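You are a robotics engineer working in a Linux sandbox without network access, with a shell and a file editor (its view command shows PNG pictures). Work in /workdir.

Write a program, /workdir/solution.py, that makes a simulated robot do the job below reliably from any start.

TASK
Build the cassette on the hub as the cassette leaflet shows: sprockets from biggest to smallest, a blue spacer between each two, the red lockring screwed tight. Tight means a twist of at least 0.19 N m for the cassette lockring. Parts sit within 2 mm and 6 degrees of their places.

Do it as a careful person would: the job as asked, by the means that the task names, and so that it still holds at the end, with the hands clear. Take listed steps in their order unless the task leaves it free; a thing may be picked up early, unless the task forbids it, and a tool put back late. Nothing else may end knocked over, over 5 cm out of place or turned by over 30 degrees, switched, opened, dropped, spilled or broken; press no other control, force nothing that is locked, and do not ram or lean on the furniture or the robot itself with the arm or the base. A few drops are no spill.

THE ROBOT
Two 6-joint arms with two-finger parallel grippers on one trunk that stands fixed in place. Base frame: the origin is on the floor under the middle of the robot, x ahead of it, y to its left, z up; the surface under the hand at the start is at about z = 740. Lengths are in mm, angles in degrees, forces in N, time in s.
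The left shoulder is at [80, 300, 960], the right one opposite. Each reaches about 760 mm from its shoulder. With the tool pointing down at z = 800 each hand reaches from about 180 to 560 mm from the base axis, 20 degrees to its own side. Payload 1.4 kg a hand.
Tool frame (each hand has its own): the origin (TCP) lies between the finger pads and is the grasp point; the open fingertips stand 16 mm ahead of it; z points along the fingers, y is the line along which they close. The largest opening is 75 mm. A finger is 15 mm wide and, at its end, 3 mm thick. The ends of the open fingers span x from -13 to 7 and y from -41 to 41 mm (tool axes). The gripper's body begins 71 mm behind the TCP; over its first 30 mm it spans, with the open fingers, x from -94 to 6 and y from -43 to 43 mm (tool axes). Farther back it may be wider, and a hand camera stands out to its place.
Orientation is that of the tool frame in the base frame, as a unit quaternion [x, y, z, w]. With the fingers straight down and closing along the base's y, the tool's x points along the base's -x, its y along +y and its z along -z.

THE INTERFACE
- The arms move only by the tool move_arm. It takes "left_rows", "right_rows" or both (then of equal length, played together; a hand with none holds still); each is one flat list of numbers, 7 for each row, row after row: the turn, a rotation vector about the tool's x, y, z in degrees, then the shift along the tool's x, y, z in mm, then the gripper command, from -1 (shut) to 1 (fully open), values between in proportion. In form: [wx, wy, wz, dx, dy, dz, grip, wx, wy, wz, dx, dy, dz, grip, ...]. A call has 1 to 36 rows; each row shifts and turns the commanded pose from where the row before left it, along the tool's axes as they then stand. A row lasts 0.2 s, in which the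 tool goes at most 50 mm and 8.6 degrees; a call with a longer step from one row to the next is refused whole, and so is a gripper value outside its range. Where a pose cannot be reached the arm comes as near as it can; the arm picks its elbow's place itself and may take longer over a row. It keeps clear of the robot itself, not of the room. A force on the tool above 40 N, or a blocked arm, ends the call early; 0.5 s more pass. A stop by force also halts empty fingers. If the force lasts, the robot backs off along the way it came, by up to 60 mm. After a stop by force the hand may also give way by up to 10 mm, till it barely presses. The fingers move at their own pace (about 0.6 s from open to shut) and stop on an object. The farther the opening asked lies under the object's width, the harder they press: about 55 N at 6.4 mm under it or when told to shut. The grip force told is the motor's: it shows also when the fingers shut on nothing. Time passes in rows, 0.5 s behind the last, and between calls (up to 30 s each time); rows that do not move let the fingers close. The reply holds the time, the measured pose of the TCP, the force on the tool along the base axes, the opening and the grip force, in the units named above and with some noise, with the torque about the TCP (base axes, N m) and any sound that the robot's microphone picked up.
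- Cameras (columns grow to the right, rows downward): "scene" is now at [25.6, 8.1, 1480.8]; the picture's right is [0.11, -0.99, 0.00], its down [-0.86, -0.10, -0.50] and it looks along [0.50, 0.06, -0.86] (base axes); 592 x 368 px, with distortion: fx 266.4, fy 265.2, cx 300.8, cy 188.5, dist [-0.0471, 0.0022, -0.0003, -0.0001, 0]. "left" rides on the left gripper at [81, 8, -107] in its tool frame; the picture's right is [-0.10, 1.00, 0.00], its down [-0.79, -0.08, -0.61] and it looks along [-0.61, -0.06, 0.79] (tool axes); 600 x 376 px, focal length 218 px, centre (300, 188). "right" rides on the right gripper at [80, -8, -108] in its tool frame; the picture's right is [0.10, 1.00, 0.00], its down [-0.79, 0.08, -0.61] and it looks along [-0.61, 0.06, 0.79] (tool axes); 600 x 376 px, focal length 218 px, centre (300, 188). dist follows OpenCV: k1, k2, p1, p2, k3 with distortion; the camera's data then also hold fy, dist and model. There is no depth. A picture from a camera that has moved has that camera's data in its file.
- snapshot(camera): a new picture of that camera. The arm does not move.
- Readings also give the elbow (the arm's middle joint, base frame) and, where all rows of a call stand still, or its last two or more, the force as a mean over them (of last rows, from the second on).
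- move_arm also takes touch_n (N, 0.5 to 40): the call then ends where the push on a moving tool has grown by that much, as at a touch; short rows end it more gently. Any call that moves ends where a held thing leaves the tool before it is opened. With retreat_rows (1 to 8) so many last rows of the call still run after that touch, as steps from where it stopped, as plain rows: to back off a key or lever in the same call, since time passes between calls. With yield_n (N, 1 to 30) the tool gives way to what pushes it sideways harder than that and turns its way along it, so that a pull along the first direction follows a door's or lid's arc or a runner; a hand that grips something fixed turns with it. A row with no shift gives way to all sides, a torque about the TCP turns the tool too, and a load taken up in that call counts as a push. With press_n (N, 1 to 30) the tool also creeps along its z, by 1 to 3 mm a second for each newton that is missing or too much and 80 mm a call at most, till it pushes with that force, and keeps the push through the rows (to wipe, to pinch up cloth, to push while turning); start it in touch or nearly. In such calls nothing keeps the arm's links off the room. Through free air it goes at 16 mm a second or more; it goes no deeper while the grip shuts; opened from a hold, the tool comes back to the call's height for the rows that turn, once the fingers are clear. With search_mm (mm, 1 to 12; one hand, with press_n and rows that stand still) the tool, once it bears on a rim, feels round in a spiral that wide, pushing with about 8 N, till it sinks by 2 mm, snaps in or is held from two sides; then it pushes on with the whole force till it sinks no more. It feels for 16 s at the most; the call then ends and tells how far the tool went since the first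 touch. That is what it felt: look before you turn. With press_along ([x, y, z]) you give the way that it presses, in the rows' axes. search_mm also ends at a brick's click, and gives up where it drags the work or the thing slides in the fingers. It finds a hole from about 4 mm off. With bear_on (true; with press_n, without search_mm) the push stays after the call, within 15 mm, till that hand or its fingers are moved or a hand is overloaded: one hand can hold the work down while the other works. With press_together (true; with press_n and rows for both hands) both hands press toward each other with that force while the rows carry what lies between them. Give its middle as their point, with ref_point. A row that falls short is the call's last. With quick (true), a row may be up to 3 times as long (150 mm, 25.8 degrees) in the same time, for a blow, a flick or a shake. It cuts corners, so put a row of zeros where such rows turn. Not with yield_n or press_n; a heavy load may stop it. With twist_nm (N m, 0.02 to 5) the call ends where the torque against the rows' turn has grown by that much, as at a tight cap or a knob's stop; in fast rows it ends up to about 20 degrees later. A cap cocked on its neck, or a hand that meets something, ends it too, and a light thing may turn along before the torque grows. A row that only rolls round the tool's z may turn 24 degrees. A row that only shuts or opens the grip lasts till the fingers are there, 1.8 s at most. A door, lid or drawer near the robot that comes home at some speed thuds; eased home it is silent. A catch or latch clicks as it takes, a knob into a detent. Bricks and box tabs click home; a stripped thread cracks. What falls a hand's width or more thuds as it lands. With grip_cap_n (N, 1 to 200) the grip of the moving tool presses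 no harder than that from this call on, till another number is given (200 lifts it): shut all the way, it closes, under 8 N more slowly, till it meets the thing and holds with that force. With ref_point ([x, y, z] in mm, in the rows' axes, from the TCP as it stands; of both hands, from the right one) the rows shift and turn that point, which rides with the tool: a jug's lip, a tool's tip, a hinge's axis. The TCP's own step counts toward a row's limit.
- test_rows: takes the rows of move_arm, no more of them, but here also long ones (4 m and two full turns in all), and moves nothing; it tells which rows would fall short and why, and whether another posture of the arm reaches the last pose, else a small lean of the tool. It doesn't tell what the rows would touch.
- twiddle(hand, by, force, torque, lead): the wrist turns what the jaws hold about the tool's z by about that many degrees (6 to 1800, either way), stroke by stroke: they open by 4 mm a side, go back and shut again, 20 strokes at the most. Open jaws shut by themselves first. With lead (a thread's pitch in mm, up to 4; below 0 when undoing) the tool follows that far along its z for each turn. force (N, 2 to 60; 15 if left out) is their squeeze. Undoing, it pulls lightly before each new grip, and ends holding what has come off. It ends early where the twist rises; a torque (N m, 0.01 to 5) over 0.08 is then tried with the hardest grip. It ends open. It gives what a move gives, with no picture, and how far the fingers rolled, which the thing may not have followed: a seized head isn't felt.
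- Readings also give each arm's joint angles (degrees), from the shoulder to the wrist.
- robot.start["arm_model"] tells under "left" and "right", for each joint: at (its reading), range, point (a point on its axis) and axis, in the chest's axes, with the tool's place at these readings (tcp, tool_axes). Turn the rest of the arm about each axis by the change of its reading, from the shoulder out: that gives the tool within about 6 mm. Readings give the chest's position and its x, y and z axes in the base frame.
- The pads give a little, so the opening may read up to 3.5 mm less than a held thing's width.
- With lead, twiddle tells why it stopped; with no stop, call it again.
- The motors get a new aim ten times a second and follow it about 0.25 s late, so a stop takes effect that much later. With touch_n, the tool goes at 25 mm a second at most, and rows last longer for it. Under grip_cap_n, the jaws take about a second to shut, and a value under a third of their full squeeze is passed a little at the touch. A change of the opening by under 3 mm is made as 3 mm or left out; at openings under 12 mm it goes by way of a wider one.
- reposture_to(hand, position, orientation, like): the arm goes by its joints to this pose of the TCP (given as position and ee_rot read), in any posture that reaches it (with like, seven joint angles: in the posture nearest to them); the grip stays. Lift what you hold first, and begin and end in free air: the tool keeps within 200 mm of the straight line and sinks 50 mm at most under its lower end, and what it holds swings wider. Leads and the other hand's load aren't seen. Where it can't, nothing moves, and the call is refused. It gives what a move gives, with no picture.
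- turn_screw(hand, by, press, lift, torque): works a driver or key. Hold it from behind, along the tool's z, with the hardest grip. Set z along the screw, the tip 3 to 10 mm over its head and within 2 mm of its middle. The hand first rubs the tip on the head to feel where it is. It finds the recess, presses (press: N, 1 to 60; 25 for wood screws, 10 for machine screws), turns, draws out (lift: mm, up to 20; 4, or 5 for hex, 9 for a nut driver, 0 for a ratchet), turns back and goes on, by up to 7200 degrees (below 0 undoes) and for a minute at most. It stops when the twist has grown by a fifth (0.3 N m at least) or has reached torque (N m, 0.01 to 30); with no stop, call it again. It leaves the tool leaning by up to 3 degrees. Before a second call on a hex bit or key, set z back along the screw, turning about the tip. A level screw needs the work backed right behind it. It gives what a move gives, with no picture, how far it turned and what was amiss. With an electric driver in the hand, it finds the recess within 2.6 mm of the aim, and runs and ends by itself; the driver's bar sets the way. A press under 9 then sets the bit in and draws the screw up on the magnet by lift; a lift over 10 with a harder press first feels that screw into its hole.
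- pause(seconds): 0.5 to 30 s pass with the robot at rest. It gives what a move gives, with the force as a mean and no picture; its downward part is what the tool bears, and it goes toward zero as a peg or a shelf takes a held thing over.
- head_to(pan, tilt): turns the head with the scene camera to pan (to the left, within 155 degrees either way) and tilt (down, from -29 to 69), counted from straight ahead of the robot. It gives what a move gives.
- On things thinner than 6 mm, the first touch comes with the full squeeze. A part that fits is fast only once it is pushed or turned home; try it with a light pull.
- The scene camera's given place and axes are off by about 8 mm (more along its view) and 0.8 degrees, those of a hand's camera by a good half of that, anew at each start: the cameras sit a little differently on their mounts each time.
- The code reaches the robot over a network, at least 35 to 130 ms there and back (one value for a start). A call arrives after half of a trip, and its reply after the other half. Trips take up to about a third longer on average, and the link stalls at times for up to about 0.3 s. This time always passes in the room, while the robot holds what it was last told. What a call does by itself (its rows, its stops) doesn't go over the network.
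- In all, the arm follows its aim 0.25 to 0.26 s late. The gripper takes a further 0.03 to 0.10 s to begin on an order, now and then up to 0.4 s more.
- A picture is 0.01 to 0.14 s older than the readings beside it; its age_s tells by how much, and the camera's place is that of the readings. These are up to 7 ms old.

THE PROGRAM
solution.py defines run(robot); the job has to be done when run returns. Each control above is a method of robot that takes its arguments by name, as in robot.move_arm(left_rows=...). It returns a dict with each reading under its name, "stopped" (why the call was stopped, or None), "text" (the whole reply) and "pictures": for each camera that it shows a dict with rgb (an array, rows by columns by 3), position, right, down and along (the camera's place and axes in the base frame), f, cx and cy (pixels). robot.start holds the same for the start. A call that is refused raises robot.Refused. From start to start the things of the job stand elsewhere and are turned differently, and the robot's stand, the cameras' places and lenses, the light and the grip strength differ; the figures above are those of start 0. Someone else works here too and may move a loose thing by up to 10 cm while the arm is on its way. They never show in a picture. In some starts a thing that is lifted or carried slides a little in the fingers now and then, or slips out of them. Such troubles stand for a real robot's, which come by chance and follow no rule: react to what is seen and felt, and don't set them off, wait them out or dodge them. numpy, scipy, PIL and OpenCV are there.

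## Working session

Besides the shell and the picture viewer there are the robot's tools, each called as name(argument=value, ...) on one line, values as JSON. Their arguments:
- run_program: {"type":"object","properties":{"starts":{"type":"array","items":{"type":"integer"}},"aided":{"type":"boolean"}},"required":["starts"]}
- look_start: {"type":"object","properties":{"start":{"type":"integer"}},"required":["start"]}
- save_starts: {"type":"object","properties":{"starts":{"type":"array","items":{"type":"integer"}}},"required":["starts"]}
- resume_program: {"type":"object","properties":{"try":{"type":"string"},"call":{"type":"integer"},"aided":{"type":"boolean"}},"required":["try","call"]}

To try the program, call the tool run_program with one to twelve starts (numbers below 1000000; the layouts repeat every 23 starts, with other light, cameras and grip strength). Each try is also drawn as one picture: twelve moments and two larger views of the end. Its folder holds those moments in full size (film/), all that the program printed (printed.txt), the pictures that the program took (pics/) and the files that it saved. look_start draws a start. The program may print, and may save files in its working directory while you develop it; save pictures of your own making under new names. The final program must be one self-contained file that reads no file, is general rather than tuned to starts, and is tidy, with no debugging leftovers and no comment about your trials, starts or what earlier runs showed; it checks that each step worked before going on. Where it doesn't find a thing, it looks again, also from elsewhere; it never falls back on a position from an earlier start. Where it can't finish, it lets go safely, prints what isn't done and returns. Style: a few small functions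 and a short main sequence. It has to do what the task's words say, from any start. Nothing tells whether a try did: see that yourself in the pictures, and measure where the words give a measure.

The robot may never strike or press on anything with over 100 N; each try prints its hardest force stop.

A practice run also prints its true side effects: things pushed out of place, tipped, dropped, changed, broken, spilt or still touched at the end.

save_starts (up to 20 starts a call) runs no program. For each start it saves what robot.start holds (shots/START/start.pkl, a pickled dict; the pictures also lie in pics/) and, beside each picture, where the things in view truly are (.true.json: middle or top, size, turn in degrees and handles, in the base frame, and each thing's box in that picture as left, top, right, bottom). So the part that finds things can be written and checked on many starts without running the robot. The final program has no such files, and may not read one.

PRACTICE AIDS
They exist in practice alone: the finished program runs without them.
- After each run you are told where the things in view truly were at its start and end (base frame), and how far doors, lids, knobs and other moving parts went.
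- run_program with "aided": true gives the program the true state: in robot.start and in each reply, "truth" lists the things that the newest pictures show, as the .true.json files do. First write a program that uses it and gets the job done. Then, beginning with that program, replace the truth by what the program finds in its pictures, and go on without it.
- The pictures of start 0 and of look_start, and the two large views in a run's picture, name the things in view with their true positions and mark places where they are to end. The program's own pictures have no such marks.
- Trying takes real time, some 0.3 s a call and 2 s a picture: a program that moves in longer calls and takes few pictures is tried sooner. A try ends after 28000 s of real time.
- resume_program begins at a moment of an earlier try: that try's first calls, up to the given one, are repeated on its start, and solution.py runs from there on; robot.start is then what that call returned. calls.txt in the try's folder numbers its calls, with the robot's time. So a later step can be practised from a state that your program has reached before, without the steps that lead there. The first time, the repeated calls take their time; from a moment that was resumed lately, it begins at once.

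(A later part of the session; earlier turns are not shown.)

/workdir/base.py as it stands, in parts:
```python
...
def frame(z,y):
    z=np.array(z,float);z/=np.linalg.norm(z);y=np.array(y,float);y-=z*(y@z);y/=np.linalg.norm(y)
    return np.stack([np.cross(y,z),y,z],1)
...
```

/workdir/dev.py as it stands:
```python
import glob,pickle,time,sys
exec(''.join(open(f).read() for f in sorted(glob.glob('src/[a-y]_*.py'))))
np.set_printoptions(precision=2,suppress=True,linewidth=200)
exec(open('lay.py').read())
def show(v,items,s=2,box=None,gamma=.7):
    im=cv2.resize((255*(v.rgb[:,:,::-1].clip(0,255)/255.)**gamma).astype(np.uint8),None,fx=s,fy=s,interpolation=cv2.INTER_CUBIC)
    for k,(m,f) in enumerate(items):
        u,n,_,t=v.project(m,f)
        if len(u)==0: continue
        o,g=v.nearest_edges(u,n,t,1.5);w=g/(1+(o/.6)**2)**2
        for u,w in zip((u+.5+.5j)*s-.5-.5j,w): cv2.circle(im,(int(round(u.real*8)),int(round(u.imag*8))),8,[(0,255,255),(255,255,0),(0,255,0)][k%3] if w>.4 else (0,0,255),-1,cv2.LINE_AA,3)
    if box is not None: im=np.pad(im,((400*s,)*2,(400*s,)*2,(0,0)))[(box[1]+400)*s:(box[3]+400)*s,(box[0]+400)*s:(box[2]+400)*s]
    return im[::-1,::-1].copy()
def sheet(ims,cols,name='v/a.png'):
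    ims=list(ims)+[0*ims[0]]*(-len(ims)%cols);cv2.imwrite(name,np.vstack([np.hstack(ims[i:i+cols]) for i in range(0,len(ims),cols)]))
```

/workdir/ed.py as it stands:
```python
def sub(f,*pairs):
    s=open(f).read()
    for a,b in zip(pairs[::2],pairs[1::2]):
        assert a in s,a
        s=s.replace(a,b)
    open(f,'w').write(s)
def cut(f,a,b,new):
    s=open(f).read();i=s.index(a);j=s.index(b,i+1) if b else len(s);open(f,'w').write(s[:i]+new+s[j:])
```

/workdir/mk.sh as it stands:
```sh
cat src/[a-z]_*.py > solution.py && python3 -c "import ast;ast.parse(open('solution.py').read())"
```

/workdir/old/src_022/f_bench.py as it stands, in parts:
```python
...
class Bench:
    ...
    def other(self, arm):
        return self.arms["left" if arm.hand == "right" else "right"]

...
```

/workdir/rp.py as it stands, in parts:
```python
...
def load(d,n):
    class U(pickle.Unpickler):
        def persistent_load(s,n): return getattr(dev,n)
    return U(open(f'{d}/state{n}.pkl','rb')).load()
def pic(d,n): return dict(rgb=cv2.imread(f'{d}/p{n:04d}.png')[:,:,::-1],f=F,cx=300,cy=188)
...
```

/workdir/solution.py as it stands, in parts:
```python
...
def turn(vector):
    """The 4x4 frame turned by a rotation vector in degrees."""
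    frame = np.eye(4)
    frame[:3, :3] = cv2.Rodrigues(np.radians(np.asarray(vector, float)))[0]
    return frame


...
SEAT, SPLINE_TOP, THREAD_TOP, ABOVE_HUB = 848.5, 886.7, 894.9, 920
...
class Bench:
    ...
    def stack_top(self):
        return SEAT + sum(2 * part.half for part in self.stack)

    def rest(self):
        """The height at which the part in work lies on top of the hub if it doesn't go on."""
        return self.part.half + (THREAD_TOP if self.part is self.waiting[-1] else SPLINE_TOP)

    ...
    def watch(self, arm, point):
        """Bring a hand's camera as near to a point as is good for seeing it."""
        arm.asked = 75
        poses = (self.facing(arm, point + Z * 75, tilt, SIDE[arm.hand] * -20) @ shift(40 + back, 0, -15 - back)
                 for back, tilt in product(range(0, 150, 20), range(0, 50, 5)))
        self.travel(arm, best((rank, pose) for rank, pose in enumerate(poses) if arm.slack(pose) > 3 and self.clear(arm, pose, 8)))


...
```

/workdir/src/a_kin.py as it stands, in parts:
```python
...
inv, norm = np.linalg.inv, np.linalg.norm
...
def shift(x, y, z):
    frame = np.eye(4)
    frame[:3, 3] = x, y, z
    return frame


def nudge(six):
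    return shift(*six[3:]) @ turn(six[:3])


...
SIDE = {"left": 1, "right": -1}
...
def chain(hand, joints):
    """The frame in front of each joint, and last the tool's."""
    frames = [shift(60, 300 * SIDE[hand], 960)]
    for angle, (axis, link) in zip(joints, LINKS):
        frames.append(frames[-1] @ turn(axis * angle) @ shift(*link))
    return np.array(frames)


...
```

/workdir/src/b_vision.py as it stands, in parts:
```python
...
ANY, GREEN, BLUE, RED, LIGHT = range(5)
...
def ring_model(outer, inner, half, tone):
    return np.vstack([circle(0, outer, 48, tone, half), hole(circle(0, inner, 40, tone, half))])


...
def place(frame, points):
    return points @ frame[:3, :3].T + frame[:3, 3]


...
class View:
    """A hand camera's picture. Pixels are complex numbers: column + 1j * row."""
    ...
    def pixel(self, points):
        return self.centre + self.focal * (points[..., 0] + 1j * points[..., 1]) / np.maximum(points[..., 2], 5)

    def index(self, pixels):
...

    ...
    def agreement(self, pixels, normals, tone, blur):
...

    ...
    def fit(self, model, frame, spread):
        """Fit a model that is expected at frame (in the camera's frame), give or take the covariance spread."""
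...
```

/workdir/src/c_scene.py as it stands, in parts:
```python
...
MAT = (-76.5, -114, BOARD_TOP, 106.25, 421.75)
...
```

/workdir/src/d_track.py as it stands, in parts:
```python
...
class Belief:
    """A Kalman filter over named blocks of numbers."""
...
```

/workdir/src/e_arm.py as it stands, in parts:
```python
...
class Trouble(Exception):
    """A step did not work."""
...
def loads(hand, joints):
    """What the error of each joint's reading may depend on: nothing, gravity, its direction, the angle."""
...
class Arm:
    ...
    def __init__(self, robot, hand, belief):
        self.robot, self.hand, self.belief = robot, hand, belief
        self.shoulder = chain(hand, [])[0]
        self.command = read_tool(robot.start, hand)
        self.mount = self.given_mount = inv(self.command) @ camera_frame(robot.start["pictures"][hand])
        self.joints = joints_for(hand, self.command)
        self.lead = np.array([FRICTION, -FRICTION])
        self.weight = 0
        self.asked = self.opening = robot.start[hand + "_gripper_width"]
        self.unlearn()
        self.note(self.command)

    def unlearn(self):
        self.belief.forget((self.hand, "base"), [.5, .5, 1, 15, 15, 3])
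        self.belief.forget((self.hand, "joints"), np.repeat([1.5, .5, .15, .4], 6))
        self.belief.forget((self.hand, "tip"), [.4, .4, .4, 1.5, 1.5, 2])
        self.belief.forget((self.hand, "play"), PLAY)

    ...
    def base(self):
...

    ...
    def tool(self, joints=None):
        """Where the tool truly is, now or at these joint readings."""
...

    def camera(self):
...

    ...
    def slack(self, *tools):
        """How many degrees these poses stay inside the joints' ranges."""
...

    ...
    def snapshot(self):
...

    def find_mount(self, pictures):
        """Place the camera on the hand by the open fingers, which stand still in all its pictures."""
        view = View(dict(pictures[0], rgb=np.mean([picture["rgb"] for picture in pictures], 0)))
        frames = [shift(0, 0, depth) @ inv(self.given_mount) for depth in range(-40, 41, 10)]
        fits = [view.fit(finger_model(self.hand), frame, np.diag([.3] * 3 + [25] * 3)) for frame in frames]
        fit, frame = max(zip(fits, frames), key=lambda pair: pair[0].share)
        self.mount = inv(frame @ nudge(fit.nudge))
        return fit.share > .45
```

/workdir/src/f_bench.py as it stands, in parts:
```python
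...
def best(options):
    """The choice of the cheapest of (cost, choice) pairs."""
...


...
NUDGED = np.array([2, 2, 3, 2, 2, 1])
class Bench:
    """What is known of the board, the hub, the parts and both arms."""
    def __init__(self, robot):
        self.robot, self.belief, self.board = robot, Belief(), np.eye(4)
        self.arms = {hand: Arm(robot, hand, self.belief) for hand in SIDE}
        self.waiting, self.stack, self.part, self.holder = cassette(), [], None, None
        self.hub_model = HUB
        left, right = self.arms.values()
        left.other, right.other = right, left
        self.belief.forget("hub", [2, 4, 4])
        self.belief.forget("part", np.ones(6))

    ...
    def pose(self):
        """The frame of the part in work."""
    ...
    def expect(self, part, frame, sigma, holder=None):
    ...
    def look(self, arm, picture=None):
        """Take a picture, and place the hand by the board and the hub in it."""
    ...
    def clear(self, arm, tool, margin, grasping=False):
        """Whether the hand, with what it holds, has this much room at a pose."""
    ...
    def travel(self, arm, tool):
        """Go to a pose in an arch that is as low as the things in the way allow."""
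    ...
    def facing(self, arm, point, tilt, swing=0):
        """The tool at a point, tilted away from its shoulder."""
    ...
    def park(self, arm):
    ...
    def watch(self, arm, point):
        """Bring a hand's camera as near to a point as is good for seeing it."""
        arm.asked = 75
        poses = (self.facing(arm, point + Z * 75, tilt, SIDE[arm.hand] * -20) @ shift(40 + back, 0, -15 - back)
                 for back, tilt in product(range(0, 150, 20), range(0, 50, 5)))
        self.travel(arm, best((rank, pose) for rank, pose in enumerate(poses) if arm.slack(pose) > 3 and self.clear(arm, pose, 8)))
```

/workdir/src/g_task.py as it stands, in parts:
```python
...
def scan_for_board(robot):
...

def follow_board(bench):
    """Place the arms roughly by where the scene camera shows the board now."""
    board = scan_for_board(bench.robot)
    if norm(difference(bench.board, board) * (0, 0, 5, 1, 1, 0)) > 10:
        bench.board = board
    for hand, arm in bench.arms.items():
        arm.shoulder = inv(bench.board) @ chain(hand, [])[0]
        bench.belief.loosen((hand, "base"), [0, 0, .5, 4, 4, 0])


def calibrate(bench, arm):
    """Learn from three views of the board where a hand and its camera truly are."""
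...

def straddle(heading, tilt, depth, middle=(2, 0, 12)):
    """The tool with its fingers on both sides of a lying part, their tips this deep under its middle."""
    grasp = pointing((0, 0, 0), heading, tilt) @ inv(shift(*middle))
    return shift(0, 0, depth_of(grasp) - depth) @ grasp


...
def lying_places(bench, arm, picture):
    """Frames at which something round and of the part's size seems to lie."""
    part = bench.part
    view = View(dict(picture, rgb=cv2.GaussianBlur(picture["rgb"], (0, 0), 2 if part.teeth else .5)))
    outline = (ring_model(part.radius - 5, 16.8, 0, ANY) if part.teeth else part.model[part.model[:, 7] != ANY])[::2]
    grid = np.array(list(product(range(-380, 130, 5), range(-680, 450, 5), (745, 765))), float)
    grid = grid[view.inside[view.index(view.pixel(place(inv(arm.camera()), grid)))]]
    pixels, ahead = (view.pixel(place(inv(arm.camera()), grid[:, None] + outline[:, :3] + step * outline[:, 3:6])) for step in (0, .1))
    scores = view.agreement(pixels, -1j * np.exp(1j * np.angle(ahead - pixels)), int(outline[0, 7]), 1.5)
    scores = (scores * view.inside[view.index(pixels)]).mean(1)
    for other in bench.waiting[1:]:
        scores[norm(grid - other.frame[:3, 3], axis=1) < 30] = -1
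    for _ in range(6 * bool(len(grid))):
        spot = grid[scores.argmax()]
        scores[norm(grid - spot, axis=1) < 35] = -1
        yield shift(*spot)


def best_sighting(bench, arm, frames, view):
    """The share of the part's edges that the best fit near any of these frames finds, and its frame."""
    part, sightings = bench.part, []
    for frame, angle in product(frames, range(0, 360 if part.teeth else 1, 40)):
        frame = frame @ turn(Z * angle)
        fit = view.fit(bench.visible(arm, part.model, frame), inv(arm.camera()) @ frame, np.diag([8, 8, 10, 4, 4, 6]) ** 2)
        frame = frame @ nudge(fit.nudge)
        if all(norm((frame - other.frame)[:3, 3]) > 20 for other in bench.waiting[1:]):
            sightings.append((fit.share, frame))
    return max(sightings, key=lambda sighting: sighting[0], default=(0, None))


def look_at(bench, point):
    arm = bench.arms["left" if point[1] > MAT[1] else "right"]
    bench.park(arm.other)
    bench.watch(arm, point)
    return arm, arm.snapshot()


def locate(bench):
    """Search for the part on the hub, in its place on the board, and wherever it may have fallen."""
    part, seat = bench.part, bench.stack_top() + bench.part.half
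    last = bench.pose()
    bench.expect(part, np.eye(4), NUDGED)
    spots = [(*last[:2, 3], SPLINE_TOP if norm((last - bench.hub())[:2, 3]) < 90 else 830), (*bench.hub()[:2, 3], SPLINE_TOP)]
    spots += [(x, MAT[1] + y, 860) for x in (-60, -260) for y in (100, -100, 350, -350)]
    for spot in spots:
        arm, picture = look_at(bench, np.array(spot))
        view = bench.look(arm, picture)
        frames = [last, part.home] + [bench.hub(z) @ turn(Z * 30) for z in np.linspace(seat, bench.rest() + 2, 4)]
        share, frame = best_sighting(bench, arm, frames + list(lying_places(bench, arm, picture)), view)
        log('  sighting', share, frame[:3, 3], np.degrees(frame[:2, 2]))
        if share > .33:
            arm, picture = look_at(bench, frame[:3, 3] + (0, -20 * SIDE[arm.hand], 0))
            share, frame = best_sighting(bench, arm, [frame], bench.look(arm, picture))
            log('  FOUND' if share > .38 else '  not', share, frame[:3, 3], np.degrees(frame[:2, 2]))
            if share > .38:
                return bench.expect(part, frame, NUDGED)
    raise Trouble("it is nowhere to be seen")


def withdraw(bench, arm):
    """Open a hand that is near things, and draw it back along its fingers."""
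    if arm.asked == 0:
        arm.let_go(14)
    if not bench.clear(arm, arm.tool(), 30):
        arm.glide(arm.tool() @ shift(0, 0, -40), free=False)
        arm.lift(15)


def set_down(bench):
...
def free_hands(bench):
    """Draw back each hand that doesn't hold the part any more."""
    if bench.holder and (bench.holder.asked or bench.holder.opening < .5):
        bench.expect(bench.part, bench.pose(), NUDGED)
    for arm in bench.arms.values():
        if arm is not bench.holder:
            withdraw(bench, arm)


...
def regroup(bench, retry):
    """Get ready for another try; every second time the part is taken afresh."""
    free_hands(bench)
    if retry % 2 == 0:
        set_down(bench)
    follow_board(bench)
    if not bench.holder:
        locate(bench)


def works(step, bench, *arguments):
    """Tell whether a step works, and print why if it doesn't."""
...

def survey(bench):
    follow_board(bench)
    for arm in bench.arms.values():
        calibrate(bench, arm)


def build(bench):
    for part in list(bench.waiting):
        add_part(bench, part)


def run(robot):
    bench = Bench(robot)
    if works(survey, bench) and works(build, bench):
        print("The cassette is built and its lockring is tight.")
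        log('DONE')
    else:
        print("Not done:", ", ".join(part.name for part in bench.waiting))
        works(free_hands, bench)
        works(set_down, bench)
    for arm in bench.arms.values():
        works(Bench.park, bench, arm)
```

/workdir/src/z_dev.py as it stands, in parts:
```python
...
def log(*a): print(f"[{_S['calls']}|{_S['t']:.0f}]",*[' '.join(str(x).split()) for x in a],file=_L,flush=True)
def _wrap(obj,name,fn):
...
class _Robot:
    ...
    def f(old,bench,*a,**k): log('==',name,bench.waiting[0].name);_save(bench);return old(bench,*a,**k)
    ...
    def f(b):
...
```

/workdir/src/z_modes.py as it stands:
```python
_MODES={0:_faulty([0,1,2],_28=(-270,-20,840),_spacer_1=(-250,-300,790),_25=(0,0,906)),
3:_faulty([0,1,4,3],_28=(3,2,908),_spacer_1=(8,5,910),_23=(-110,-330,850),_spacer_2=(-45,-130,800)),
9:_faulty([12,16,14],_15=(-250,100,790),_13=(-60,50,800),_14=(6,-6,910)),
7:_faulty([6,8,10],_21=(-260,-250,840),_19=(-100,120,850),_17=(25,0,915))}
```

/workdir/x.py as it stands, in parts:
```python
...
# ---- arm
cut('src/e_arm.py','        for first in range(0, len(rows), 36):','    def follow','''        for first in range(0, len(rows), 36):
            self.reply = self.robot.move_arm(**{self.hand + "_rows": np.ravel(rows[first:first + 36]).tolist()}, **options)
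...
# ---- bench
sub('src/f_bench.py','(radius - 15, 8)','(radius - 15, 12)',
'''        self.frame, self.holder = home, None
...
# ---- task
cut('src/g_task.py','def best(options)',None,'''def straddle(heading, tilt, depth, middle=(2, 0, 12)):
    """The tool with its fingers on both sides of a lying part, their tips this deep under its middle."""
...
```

```bash
cd /workdir && python3 - <<'E'
from ed import *
cut('src/g_task.py','def follow_board','def straddle','''def calibrate(bench, arm, aside):
    """Learn from three views where a hand and its camera truly are. Tells whether the views fit the board."""
    side, pictures = SIDE[arm.hand], []
    arm.asked = 75
    for x, y, z, swing, tilt in (-200, 300, 950, 0, 15), (-170, 200, 900, -45, 15), (-160, 300, 850, 25, 25):
        bench.travel(arm, bench.facing(arm, np.array([x - aside, MAT[1] + side * y, z + aside]), tilt, side * swing))
        pictures.append(arm.snapshot())
    if arm.mount is arm.given_mount:
        arm.find_mount(pictures + [bench.robot.start["pictures"][arm.hand]])
    return arm.mount is not arm.given_mount and np.mean([bench.look(arm, picture).board_share for picture in pictures]) > .42 - aside / 400


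def survey(bench, afresh):
    """Make sure of both hands' places; if their views don't fit, start over from what the scene camera shows."""
    for aside in 0, 15, 30:
        if afresh or aside:
            board = scan_for_board(bench.robot)
            for arm in bench.arms.values():
                arm.start_over(board)
        if all(calibrate(bench, arm, aside) for arm in bench.arms.values()):
            return
        park_both(bench)
    raise Trouble("the hand cameras don't show the board")


def park_both(bench):
    """Take both hands out of the way, the upper one first."""
    for arm in sorted(bench.arms.values(), key=lambda arm: -arm.tool()[2, 3]):
        bench.park(arm)


''')
cut('src/g_task.py','def survey(bench):','def build','')
sub('src/g_task.py','''    follow_board(bench)
    if not bench.holder:
''','''    if not bench.holder:
        park_both(bench)
        survey(bench, False)
''','works(survey, bench)','works(survey, bench, True)','''    for arm in bench.arms.values():
        works(Bench.park, bench, arm)''','''    works(park_both, bench)''',
'''    grid = grid[view.inside[view.index(view.pixel(place(inv(arm.camera()), grid)))]]
''','''    sight = arm.camera()[:3, 3] - grid
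    grid = grid[view.inside[view.index(view.pixel(place(inv(arm.camera()), grid)))] & (sight[:, 2] > .5 * norm(sight, axis=1))]
''',
'''        if all(norm((frame - other.frame)''','''        eye = (inv(frame) @ arm.camera())[:3, 3]
        if eye[2] > .33 * norm(eye) and all(norm((frame - other.frame)''')
sub('src/e_arm.py','''        self.shoulder = chain(hand, [])[0]
''','','self.unlearn()','self.start_over(np.eye(4))','''    def unlearn(self):
''','''    def start_over(self, board):
        """Forget the errors that were learnt, and go by the board's rough frame in the base frame."""
        self.shoulder = inv(board) @ chain(self.hand, [])[0]
''','''        self.mount = inv(frame @ nudge(fit.nudge))
        return fit.share > .45
''','''        log('  mount', fit.share)
        if fit.share > .45:
            self.mount = inv(frame @ nudge(fit.nudge))
''')
sub('src/f_bench.py','self.robot, self.belief, self.board = robot, Belief(), np.eye(4)','self.robot, self.belief = robot, Belief()')
cut('src/f_bench.py','        poses = (self.facing(arm, point + Z * 75',None,'''        poses = [(tilt + back / 2, self.facing(arm, point + Z * 75, tilt, SIDE[arm.hand] * -20) @ shift(40 + back / 2, 0, -15 - back))
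                 for back, tilt in product(range(0, 180, 20), range(0, 50, 5))]
        self.travel(arm, best((cost, pose) for cost, pose in poses if arm.slack(pose) > 3 and self.clear(arm, pose, 8)))
''')
E
cat > t.py <<'E'
from rp import *
d='runs/023_start9';T=pickle.load(open(d+'/trace.pkl','rb'))
for st,pics in (27,[32,35,40,43,46]),(111,range(112,139)),(199,range(200,224)):
    b=load(d,st);b.expect(b.part,b.pose(),NUDGED);last=b.pose();b.expect(b.part,np.eye(4),NUDGED)
    for l in open(d+'/log.txt'):
        m=re.search(r'pic(\d+) (.)',l)
        if m and int(m[1]) in pics:
            n=int(m[1]);arm=b.arms['left' if m[2]=='l' else 'right']
            for e in T:
                if st<e['call']<n: a=b.arms[e['hand']];a.joints=e['q'];a.loads=loads(a.hand,a.joints);a.opening=e['w']
            c=chain(arm.hand,arm.joints)[-1]@arm.given_mount;p=dict(pic(d,n),position=c[:3,3],right=c[:3,0],down=c[:3,1],along=c[:3,2]);v=b.look(arm,p)
            R=[best_sighting(b,arm,[f],v) for f in lying_places(b,arm,p)]
            print(n,*['%.2f%s'%(s,f[:3,3].round().astype(int)) for s,f in R if s>0])
E
python3 t.py
```

```text
32 0.48[-99  79 739] 0.20[ 94 270 747] 0.22[-95 172 741] 0.25[ 65 257 764] 0.26[-91  -8 737] 0.17[-156  165  750]
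35 0.26[ 125 -307  748] 0.25[ 104 -345  755] 0.15[ -68 -224  735] 0.22[ 125 -362  750] 0.20[ 122 -207  747] 0.27[  75 -311  773]
40 0.17[  68 -145  753] 0.14[ 118 -190  748] 0.16[  99 -202  766] 0.19[ 116 -228  750] 0.14[114 -92 745] 0.13[  94 -117  765]
43 0.30[-107  243  741] 0.21[-16 248 752] 0.17[-166  259  739] 0.18[-169  295  770]
46 0.26[-106  110  743] 0.37[-249   96  743] 0.23[-103   25  738] 0.26[-36  31 742] 0.32[-245   73  762] 0.16[-160  185  745]
116 0.23[-111   82  745] 0.24[104 115 756] 0.63[-60  48 752] 0.28[103  34 749]
119 0.19[ -59 -300  742] 0.24[ -63 -376  744] 0.24[-149 -299  726] 0.22[-149 -370  742] 0.20[ -21 -332  746] 0.18[   0 -511  767]
121 0.22[-115   82  763] 0.24[-107  108  741] 0.20[-246   70  765] 0.23[-105   27  741] 0.28[-33  36 750] 0.16[-165  184  745]
124 0.23[-158  259  726] 0.25[-184  273  746] 0.28[-157  167  761] 0.27[-186  191  780] 0.25[-144  286  785]
126 0.26[-150 -268  745] 0.26[-150 -349  744] 0.23[ -95 -296  767] 0.30[-145 -416  731] 0.34[ -69 -350  747]
129 0.23[-145 -286  763] 0.21[-139 -378  746] 0.22[ -53 -460  740] 0.23[ -62 -280  764] 0.21[ -19 -454  744]
131 0.24[-242   60  765] 0.25[-249   94  743] 0.16[ -20 -218  747] 0.28[ 126 -274  741]
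134 0.23[-109  175  751] 0.24[-109   81  751] 0.25[ 82 279 746] 0.23[ 49 266 767] 0.33[109  75 763] 0.32[107 -73 745]
136 0.64[-62  52 758] 0.24[-109   75  744] 0.24[-111  171  749] 0.26[-106  -20  741] 0.23[ -17 -228  743] 0.21[ 79 119 767]
138 0.22[-112   83  752] 0.19[-150 -204  766] 0.62[-60  48 753] 0.26[ 50 132 745] 0.39[ 92 -59 748]
205 0.22[-108  105  743] 0.21[-116   76  763] 0.62[ -28 -169  760] 0.25[-245   69  767] 0.20[-104   29  740] 0.26[-250   97  743]
208 0.27[-85 254 741] 0.21[-114  265  761] 0.21[-86 159 744] 0.20[-117  180  764] 0.19[-159  165  741] 0.22[-161  258  725]
211 0.21[-108  104  740] 0.18[-115   77  762] 0.65[ -29 -169  761] 0.27[-247   71  765] 0.33[-39  28 743] 0.25[-105   25  736]
214 0.23[-86 247 744] 0.19[-121  266  766] 0.23[-163  252  728] 0.27[-185  276  745] 0.22[-148  165  757] 0.23[-175  191  776]
216 0.26[-149 -350  743] 0.29[-150 -270  742] 0.24[ -89 -298  779] 0.23[-151 -416  733] 0.20[ 98  75 746]
219 0.19[-139 -296  745] 0.23[-137 -375  741] 0.24[ -51 -462  740] 0.20[ -68 -286  745] 0.27[-158 -219  735]
221 0.59[ -28 -168  760] 0.29[-241   60  766] 0.29[-251   93  744] 0.16[ -21 -210  743] 0.23[  71 -141  758]
223 0.26[ 121 -263  745] 0.61[ -30 -169  763] 0.25[  85 -269  765] 0.24[ 119 -298  747] 0.22[ 119 -224  745] 0.18[  64 -196  755]
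```

```bash
cd /workdir && cat > sr.py <<'E'
from rp import *
def views(d,st,pics):
    T=pickle.load(open(d+'/trace.pkl','rb'));b=load(d,st);b.expect(b.part,np.eye(4),NUDGED)
    for l in open(d+'/log.txt'):
        m=re.search(r'pic(\d+) (.)',l)
        if m and int(m[1]) in pics:
            n=int(m[1]);arm=b.arms['left' if m[2]=='l' else 'right']
            for e in T:
                if st<e['call']<n: a=b.arms[e['hand']];a.joints=e['q'];a.loads=loads(a.hand,a.joints);a.opening=e['w']
            c=chain(arm.hand,arm.joints)[-1]@arm.given_mount;p=dict(pic(d,n),position=c[:3,3],right=c[:3,0],down=c[:3,1],along=c[:3,2]);yield n,b,arm,p,b.look(arm,p)
E
cat > t.py <<'E'
from sr import *
d='runs/023_start9'
for st,pics,tr in (27,[32,46,121,131,205,211,221],(-249,96,741)),(111,[116,136,138],(-61,48,753)),(199,[205,211,221,223],(-30,-170,763)):
  for n,b,arm,p,v in views(d,st,pics):
    part=b.part;o=[]
    for blur,gain,dr in (2,0,5),(2,4,5),(2,8,5),(1.2,4,5),(1.2,8,5),(1.2,8,6),(.7,4,6),(3,8,4):
        view = View(dict(p, rgb=cv2.GaussianBlur(p["rgb"], (0, 0), blur)))
        outline = ring_model(part.radius - dr, 16.8, 0, ANY)[::2]
        grid = np.array(list(product(range(-380, 100, 4), range(-680, 450, 4), (745, 765))), float)
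        sight = arm.camera()[:3, 3] - grid
        grid = grid[view.inside[view.index(view.pixel(place(inv(arm.camera()), grid)))] & (sight[:, 2] > .4 * norm(sight, axis=1))]
        pixels, ahead = (view.pixel(place(inv(arm.camera()), grid[:, None] + outline[:, :3] + step * outline[:, 3:6])) for step in (0, .1))
        sc = view.agreement(pixels, -1j * np.exp(1j * np.angle(ahead - pixels)), 0, 1.5)
        if gain: sc=np.tanh(gain*sc)
        sc = (sc * view.inside[view.index(pixels)]).mean(1);c=view.pixel(place(inv(arm.camera()), grid));t=view.pixel(place(inv(arm.camera()),np.array(tr)))
        for k in range(30):
            i=sc.argmax()
            if abs(c[i]-t)<7: break
            sc[norm(grid - grid[i], axis=1) < 35] = -1
        o.append('%2d/%.2f'%(k,sc[i]))
    e=arm.camera()[:3,3]-tr
    print(n,*o,'dist %.0f el %.2f'%(norm(e),e[2]/norm(e)),'share %.2f'%best_sighting(b,arm,[shift(*tr)],v)[0])
E
python3 t.py
```

```text
32 13/0.51  5/0.87  4/0.92  5/0.85  5/0.92  5/0.88  7/0.75 10/0.86 dist 308 el 0.92 share 0.63
46  3/0.70  2/0.98  2/1.00  0/1.00  0/1.00  0/1.00  0/1.00  3/0.96 dist 446 el 0.64 share 0.38
121  3/0.70  3/0.98  3/1.00  0/0.99  0/1.00  0/1.00  0/0.99  3/0.97 dist 443 el 0.64 share 0.36
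131  3/0.63  0/0.97  0/1.00  0/0.99  0/1.00  0/1.00  0/0.99  2/0.90 dist 498 el 0.52 share 0.39
205  3/0.70  2/0.98  2/1.00  0/0.99  0/1.00  0/1.00  0/1.00  3/0.96 dist 449 el 0.64 share 0.38
211  4/0.69  2/0.98  2/1.00  0/0.99  0/1.00  0/1.00  0/0.99  3/0.95 dist 445 el 0.65 share 0.39
221  4/0.66  1/0.95  1/0.99  0/0.98  0/1.00  0/1.00  0/0.98  2/0.94 dist 499 el 0.52 share 0.39
116 12/0.54  6/0.97  4/1.00  6/0.95  4/1.00  4/1.00  6/0.93  6/0.98 dist 292 el 0.89 share 0.63
136  1/1.03  0/1.00  0/1.00  1/1.00  1/1.00  1/1.00  1/0.98  1/1.00 dist 384 el 0.76 share 0.65
138  7/0.52  3/0.93  3/0.99  4/0.87  4/0.94  4/0.95  4/0.83  2/0.98 dist 231 el 0.87 share 0.62
205  2/0.84  3/0.96  4/0.99  5/0.85  4/0.95  4/0.97  6/0.82  2/1.00 dist 325 el 0.82 share 0.63
211  2/0.85  1/0.98  1/1.00  5/0.88  5/0.93  5/0.94  7/0.80  1/1.00 dist 325 el 0.82 share 0.67
221  0/0.88  0/0.99  0/1.00  1/0.97  1/1.00  1/1.00  3/0.94  0/1.00 dist 312 el 0.77 share 0.62
223  0/0.61  0/0.81  0/0.87  1/0.63  0/0.69  0/0.71  1/0.59  0/0.96 dist 184 el 0.69 share 0.63
```

```bash
cd /workdir && python3 - <<'E'
from ed import *
sub('src/g_task.py','range(-380, 130, 5), range(-680, 450, 5)','range(-400, 110, 4), range(-700, 470, 4)','> .5 * norm(sight','> .45 * norm(sight',
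'scores = (scores * view.inside','scores = (np.tanh(8 * scores) * view.inside','range(6 * bool','range(10 * bool')
cut('src/g_task.py','def look_at','def withdraw','''def look_at(bench, point):
    arm = bench.arms["left" if point[1] > MAT[1] else "right"]
    bench.park(arm.other)
    bench.watch(arm, np.array(point))
    return arm, arm.snapshot()


def sightings(bench, last):
    """Look at one spot after the other, and at what seems to be the part again from near."""
    part, hub = bench.part, bench.hub(SPLINE_TOP)[:3, 3]
    frames = [last, part.home] + [bench.hub(z) @ turn(Z * 30) for z in np.linspace(bench.stack_top(), bench.rest() + 2, 4)]
    spots = [(*last[:2, 3], 830)] * int(norm(last[:2, 3] - hub[:2]) > 90) + [hub + 20 * Y, hub - 20 * Y]
    for spot in spots + [(x, MAT[1] + y, 850) for x in (-60, -260) for y in (120, -120, 350, -350)]:
        arm, picture = look_at(bench, spot)
        view = bench.look(arm, picture)
        share, frame = best_sighting(bench, arm, frames + list(lying_places(bench, arm, picture)), view)
        log('  sighting %.2f' % share, frame[:3, 3], np.degrees(frame[:2, 2]))
        if share > .35:
            arm, picture = look_at(bench, frame[:3, 3])
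            yield best_sighting(bench, arm, [frame], bench.look(arm, picture))


def locate(bench):
    """Search for the part on the hub, in its place on the board, and wherever it may have fallen."""
    last, found = bench.pose(), []
    bench.expect(bench.part, np.eye(4), NUDGED)
    for share, frame in sightings(bench, last):
        log('  FOUND %.2f' % share, frame[:3, 3], np.degrees(frame[:2, 2]))
        if share > .4:
            found.append((-share, frame))
        if share > .5:
            break
    bench.expect(bench.part, best(found) if found else last, NUDGED)
    if not found:
        raise Trouble("it is nowhere to be seen")


''')
cut('src/g_task.py','    part, sightings = bench.part, []','def look_at',open('src/g_task.py').read().split('def best_sighting')[1].split('def look_at')[0].split('"""\n')[1].replace('part, sightings = bench.part, []','part, fits = bench.part, [(0, frames[0])]').replace('sightings.append','fits.append').replace('max(sightings, key=lambda sighting: sighting[0], default=(0, None))','max(fits, key=lambda fit: fit[0])'))
E
sh mk.sh; sed -n '/^def best_sighting/,/^def look_at/p' solution.py; python3 plan.py 6
```

```text
def best_sighting(bench, arm, frames, view):
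    """The share of the part's edges that the best fit near any of these frames finds, and its frame."""
    part, fits = bench.part, [(0, frames[0])]
    for frame, angle in product(frames, range(0, 360 if part.teeth else 1, 40)):
        frame = frame @ turn(Z * angle)
        fit = view.fit(bench.visible(arm, part.model, frame), inv(arm.camera()) @ frame, np.diag([8, 8, 10, 4, 4, 6]) ** 2)
        frame = frame @ nudge(fit.nudge)
        eye = (inv(frame) @ arm.camera())[:3, 3]
        if eye[2] > .33 * norm(eye) and all(norm((frame - other.frame)[:3, 3]) > 20 for other in bench.waiting[1:]):
            fits.append((fit.share, frame))
    return max(fits, key=lambda fit: fit[0])


def look_at(bench, point):
6 | 28 t26l5d13.9 r0 l0 l80 J5=75 r0 l0 W221/48/82% dr4k11 | s t10l0d5.5 l0 r0 r60 | 25 t26l10d15.2 r0 l0 l0 J5=75 r0 l0 W221/48/80% dr3k8 | s t10l0d5.5 l0 r0 r40 | 23 t35l10d14.8 r0 r20 J5=-71 l0 r0 W228/55/78% dr2k13 | s t10l0d5.5 l0 r0 r20 | 21 t25l15d15.6 r0 l100 l60 J5=74 r0 l0 W221/48/75% dr3k9 | s t10l0d5.5 l0 r0 r20 | 19 t31l10d14.1 r0 l0 l20 J5=72 r0 l0 W221/48/73% dr4k13 | s t10l0d5.5 l0 r20 r60 | 17 t35l15d14.5 r20 r20 J5=-70 l0 r0 W228/55/76% dr2k15 | s t10l0d5.5 l0 r0 r40 | 15 t20l0d5.5 r0 l0 l40 | s t10l0d5.5 l0 r0 r20 | 14 t20l0d5.5 r0 l0 l20 | s t10l0d3.5 l0 r0 r0 | 13 t20l0d3.5 r0 l0 l40 | l t35l0d5.5 l80 l80 r0 W239/27/38% 69
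```

```bash
cd /workdir && grep -il "true\|truth" runs/0*/log.txt runs/0*/printed.txt | tail; grep -ih "true\|truth" runs/02[01]*/log.txt runs/019*/log.txt | cut -c1-260 | tail -8; python3 -c "
import json;j=json.load(open('shots/0/pics/000_scene.true.json'));print({k:v for k,v in j.items() if k!='things'});print(j['things'][0]);print(j['things'][1])"; ls runs/022_start9/pics | tail -3
```

```text
runs/003_start0/printed.txt
{'time_s': 0.0}
{'name': 'twenty-eight tooth sprocket', 'centre': [548.0, 152.0, 811.0], 'size': [119.0, 119.0, 2.0], 'yaw': -85.0, 'tilt': 90, 'foot_top_z': [745.0, 877.0], 'box': [256, 133, 294, 154]}
{'name': 'cassette spacer', 'centre': [494.0, -98.0, 763.0], 'size': [43.0, 43.0, 3.0], 'yaw': -85.0, 'tilt': 0, 'foot_top_z': [762.0, 765.0], 'box': [345, 170, 360, 183]}
794_left.png
812_left.json
812_left.png
```

```bash
cd /workdir && cat >> src/z_dev.py <<'E'
def _truth(b):
    T=_S.get('truth');T=T['things'] if isinstance(T,dict) else T
    if T and b.part:
        a=b.arms['left'];p=(inv(a.base())@b.pose())[:3,3];T=[t for t in T if ('sprocket' in t['name'] and abs(t['size'][0]-2*b.part.radius)<2.2 if b.part.teeth else b.part.name[:6] in t['name'])]
        T=sorted(T,key=lambda t:-t['centre'][2] if p[2]>830 else norm(t['centre']-p))[:1]
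        log('   TRUE',*[(t['centre'],t['yaw'],t['tilt']) for t in T])
_wrap(Bench,'see',lambda old,b,a:(old(b,a),_truth(b))[0])
E
sh mk.sh
```

```text
(no output)
```

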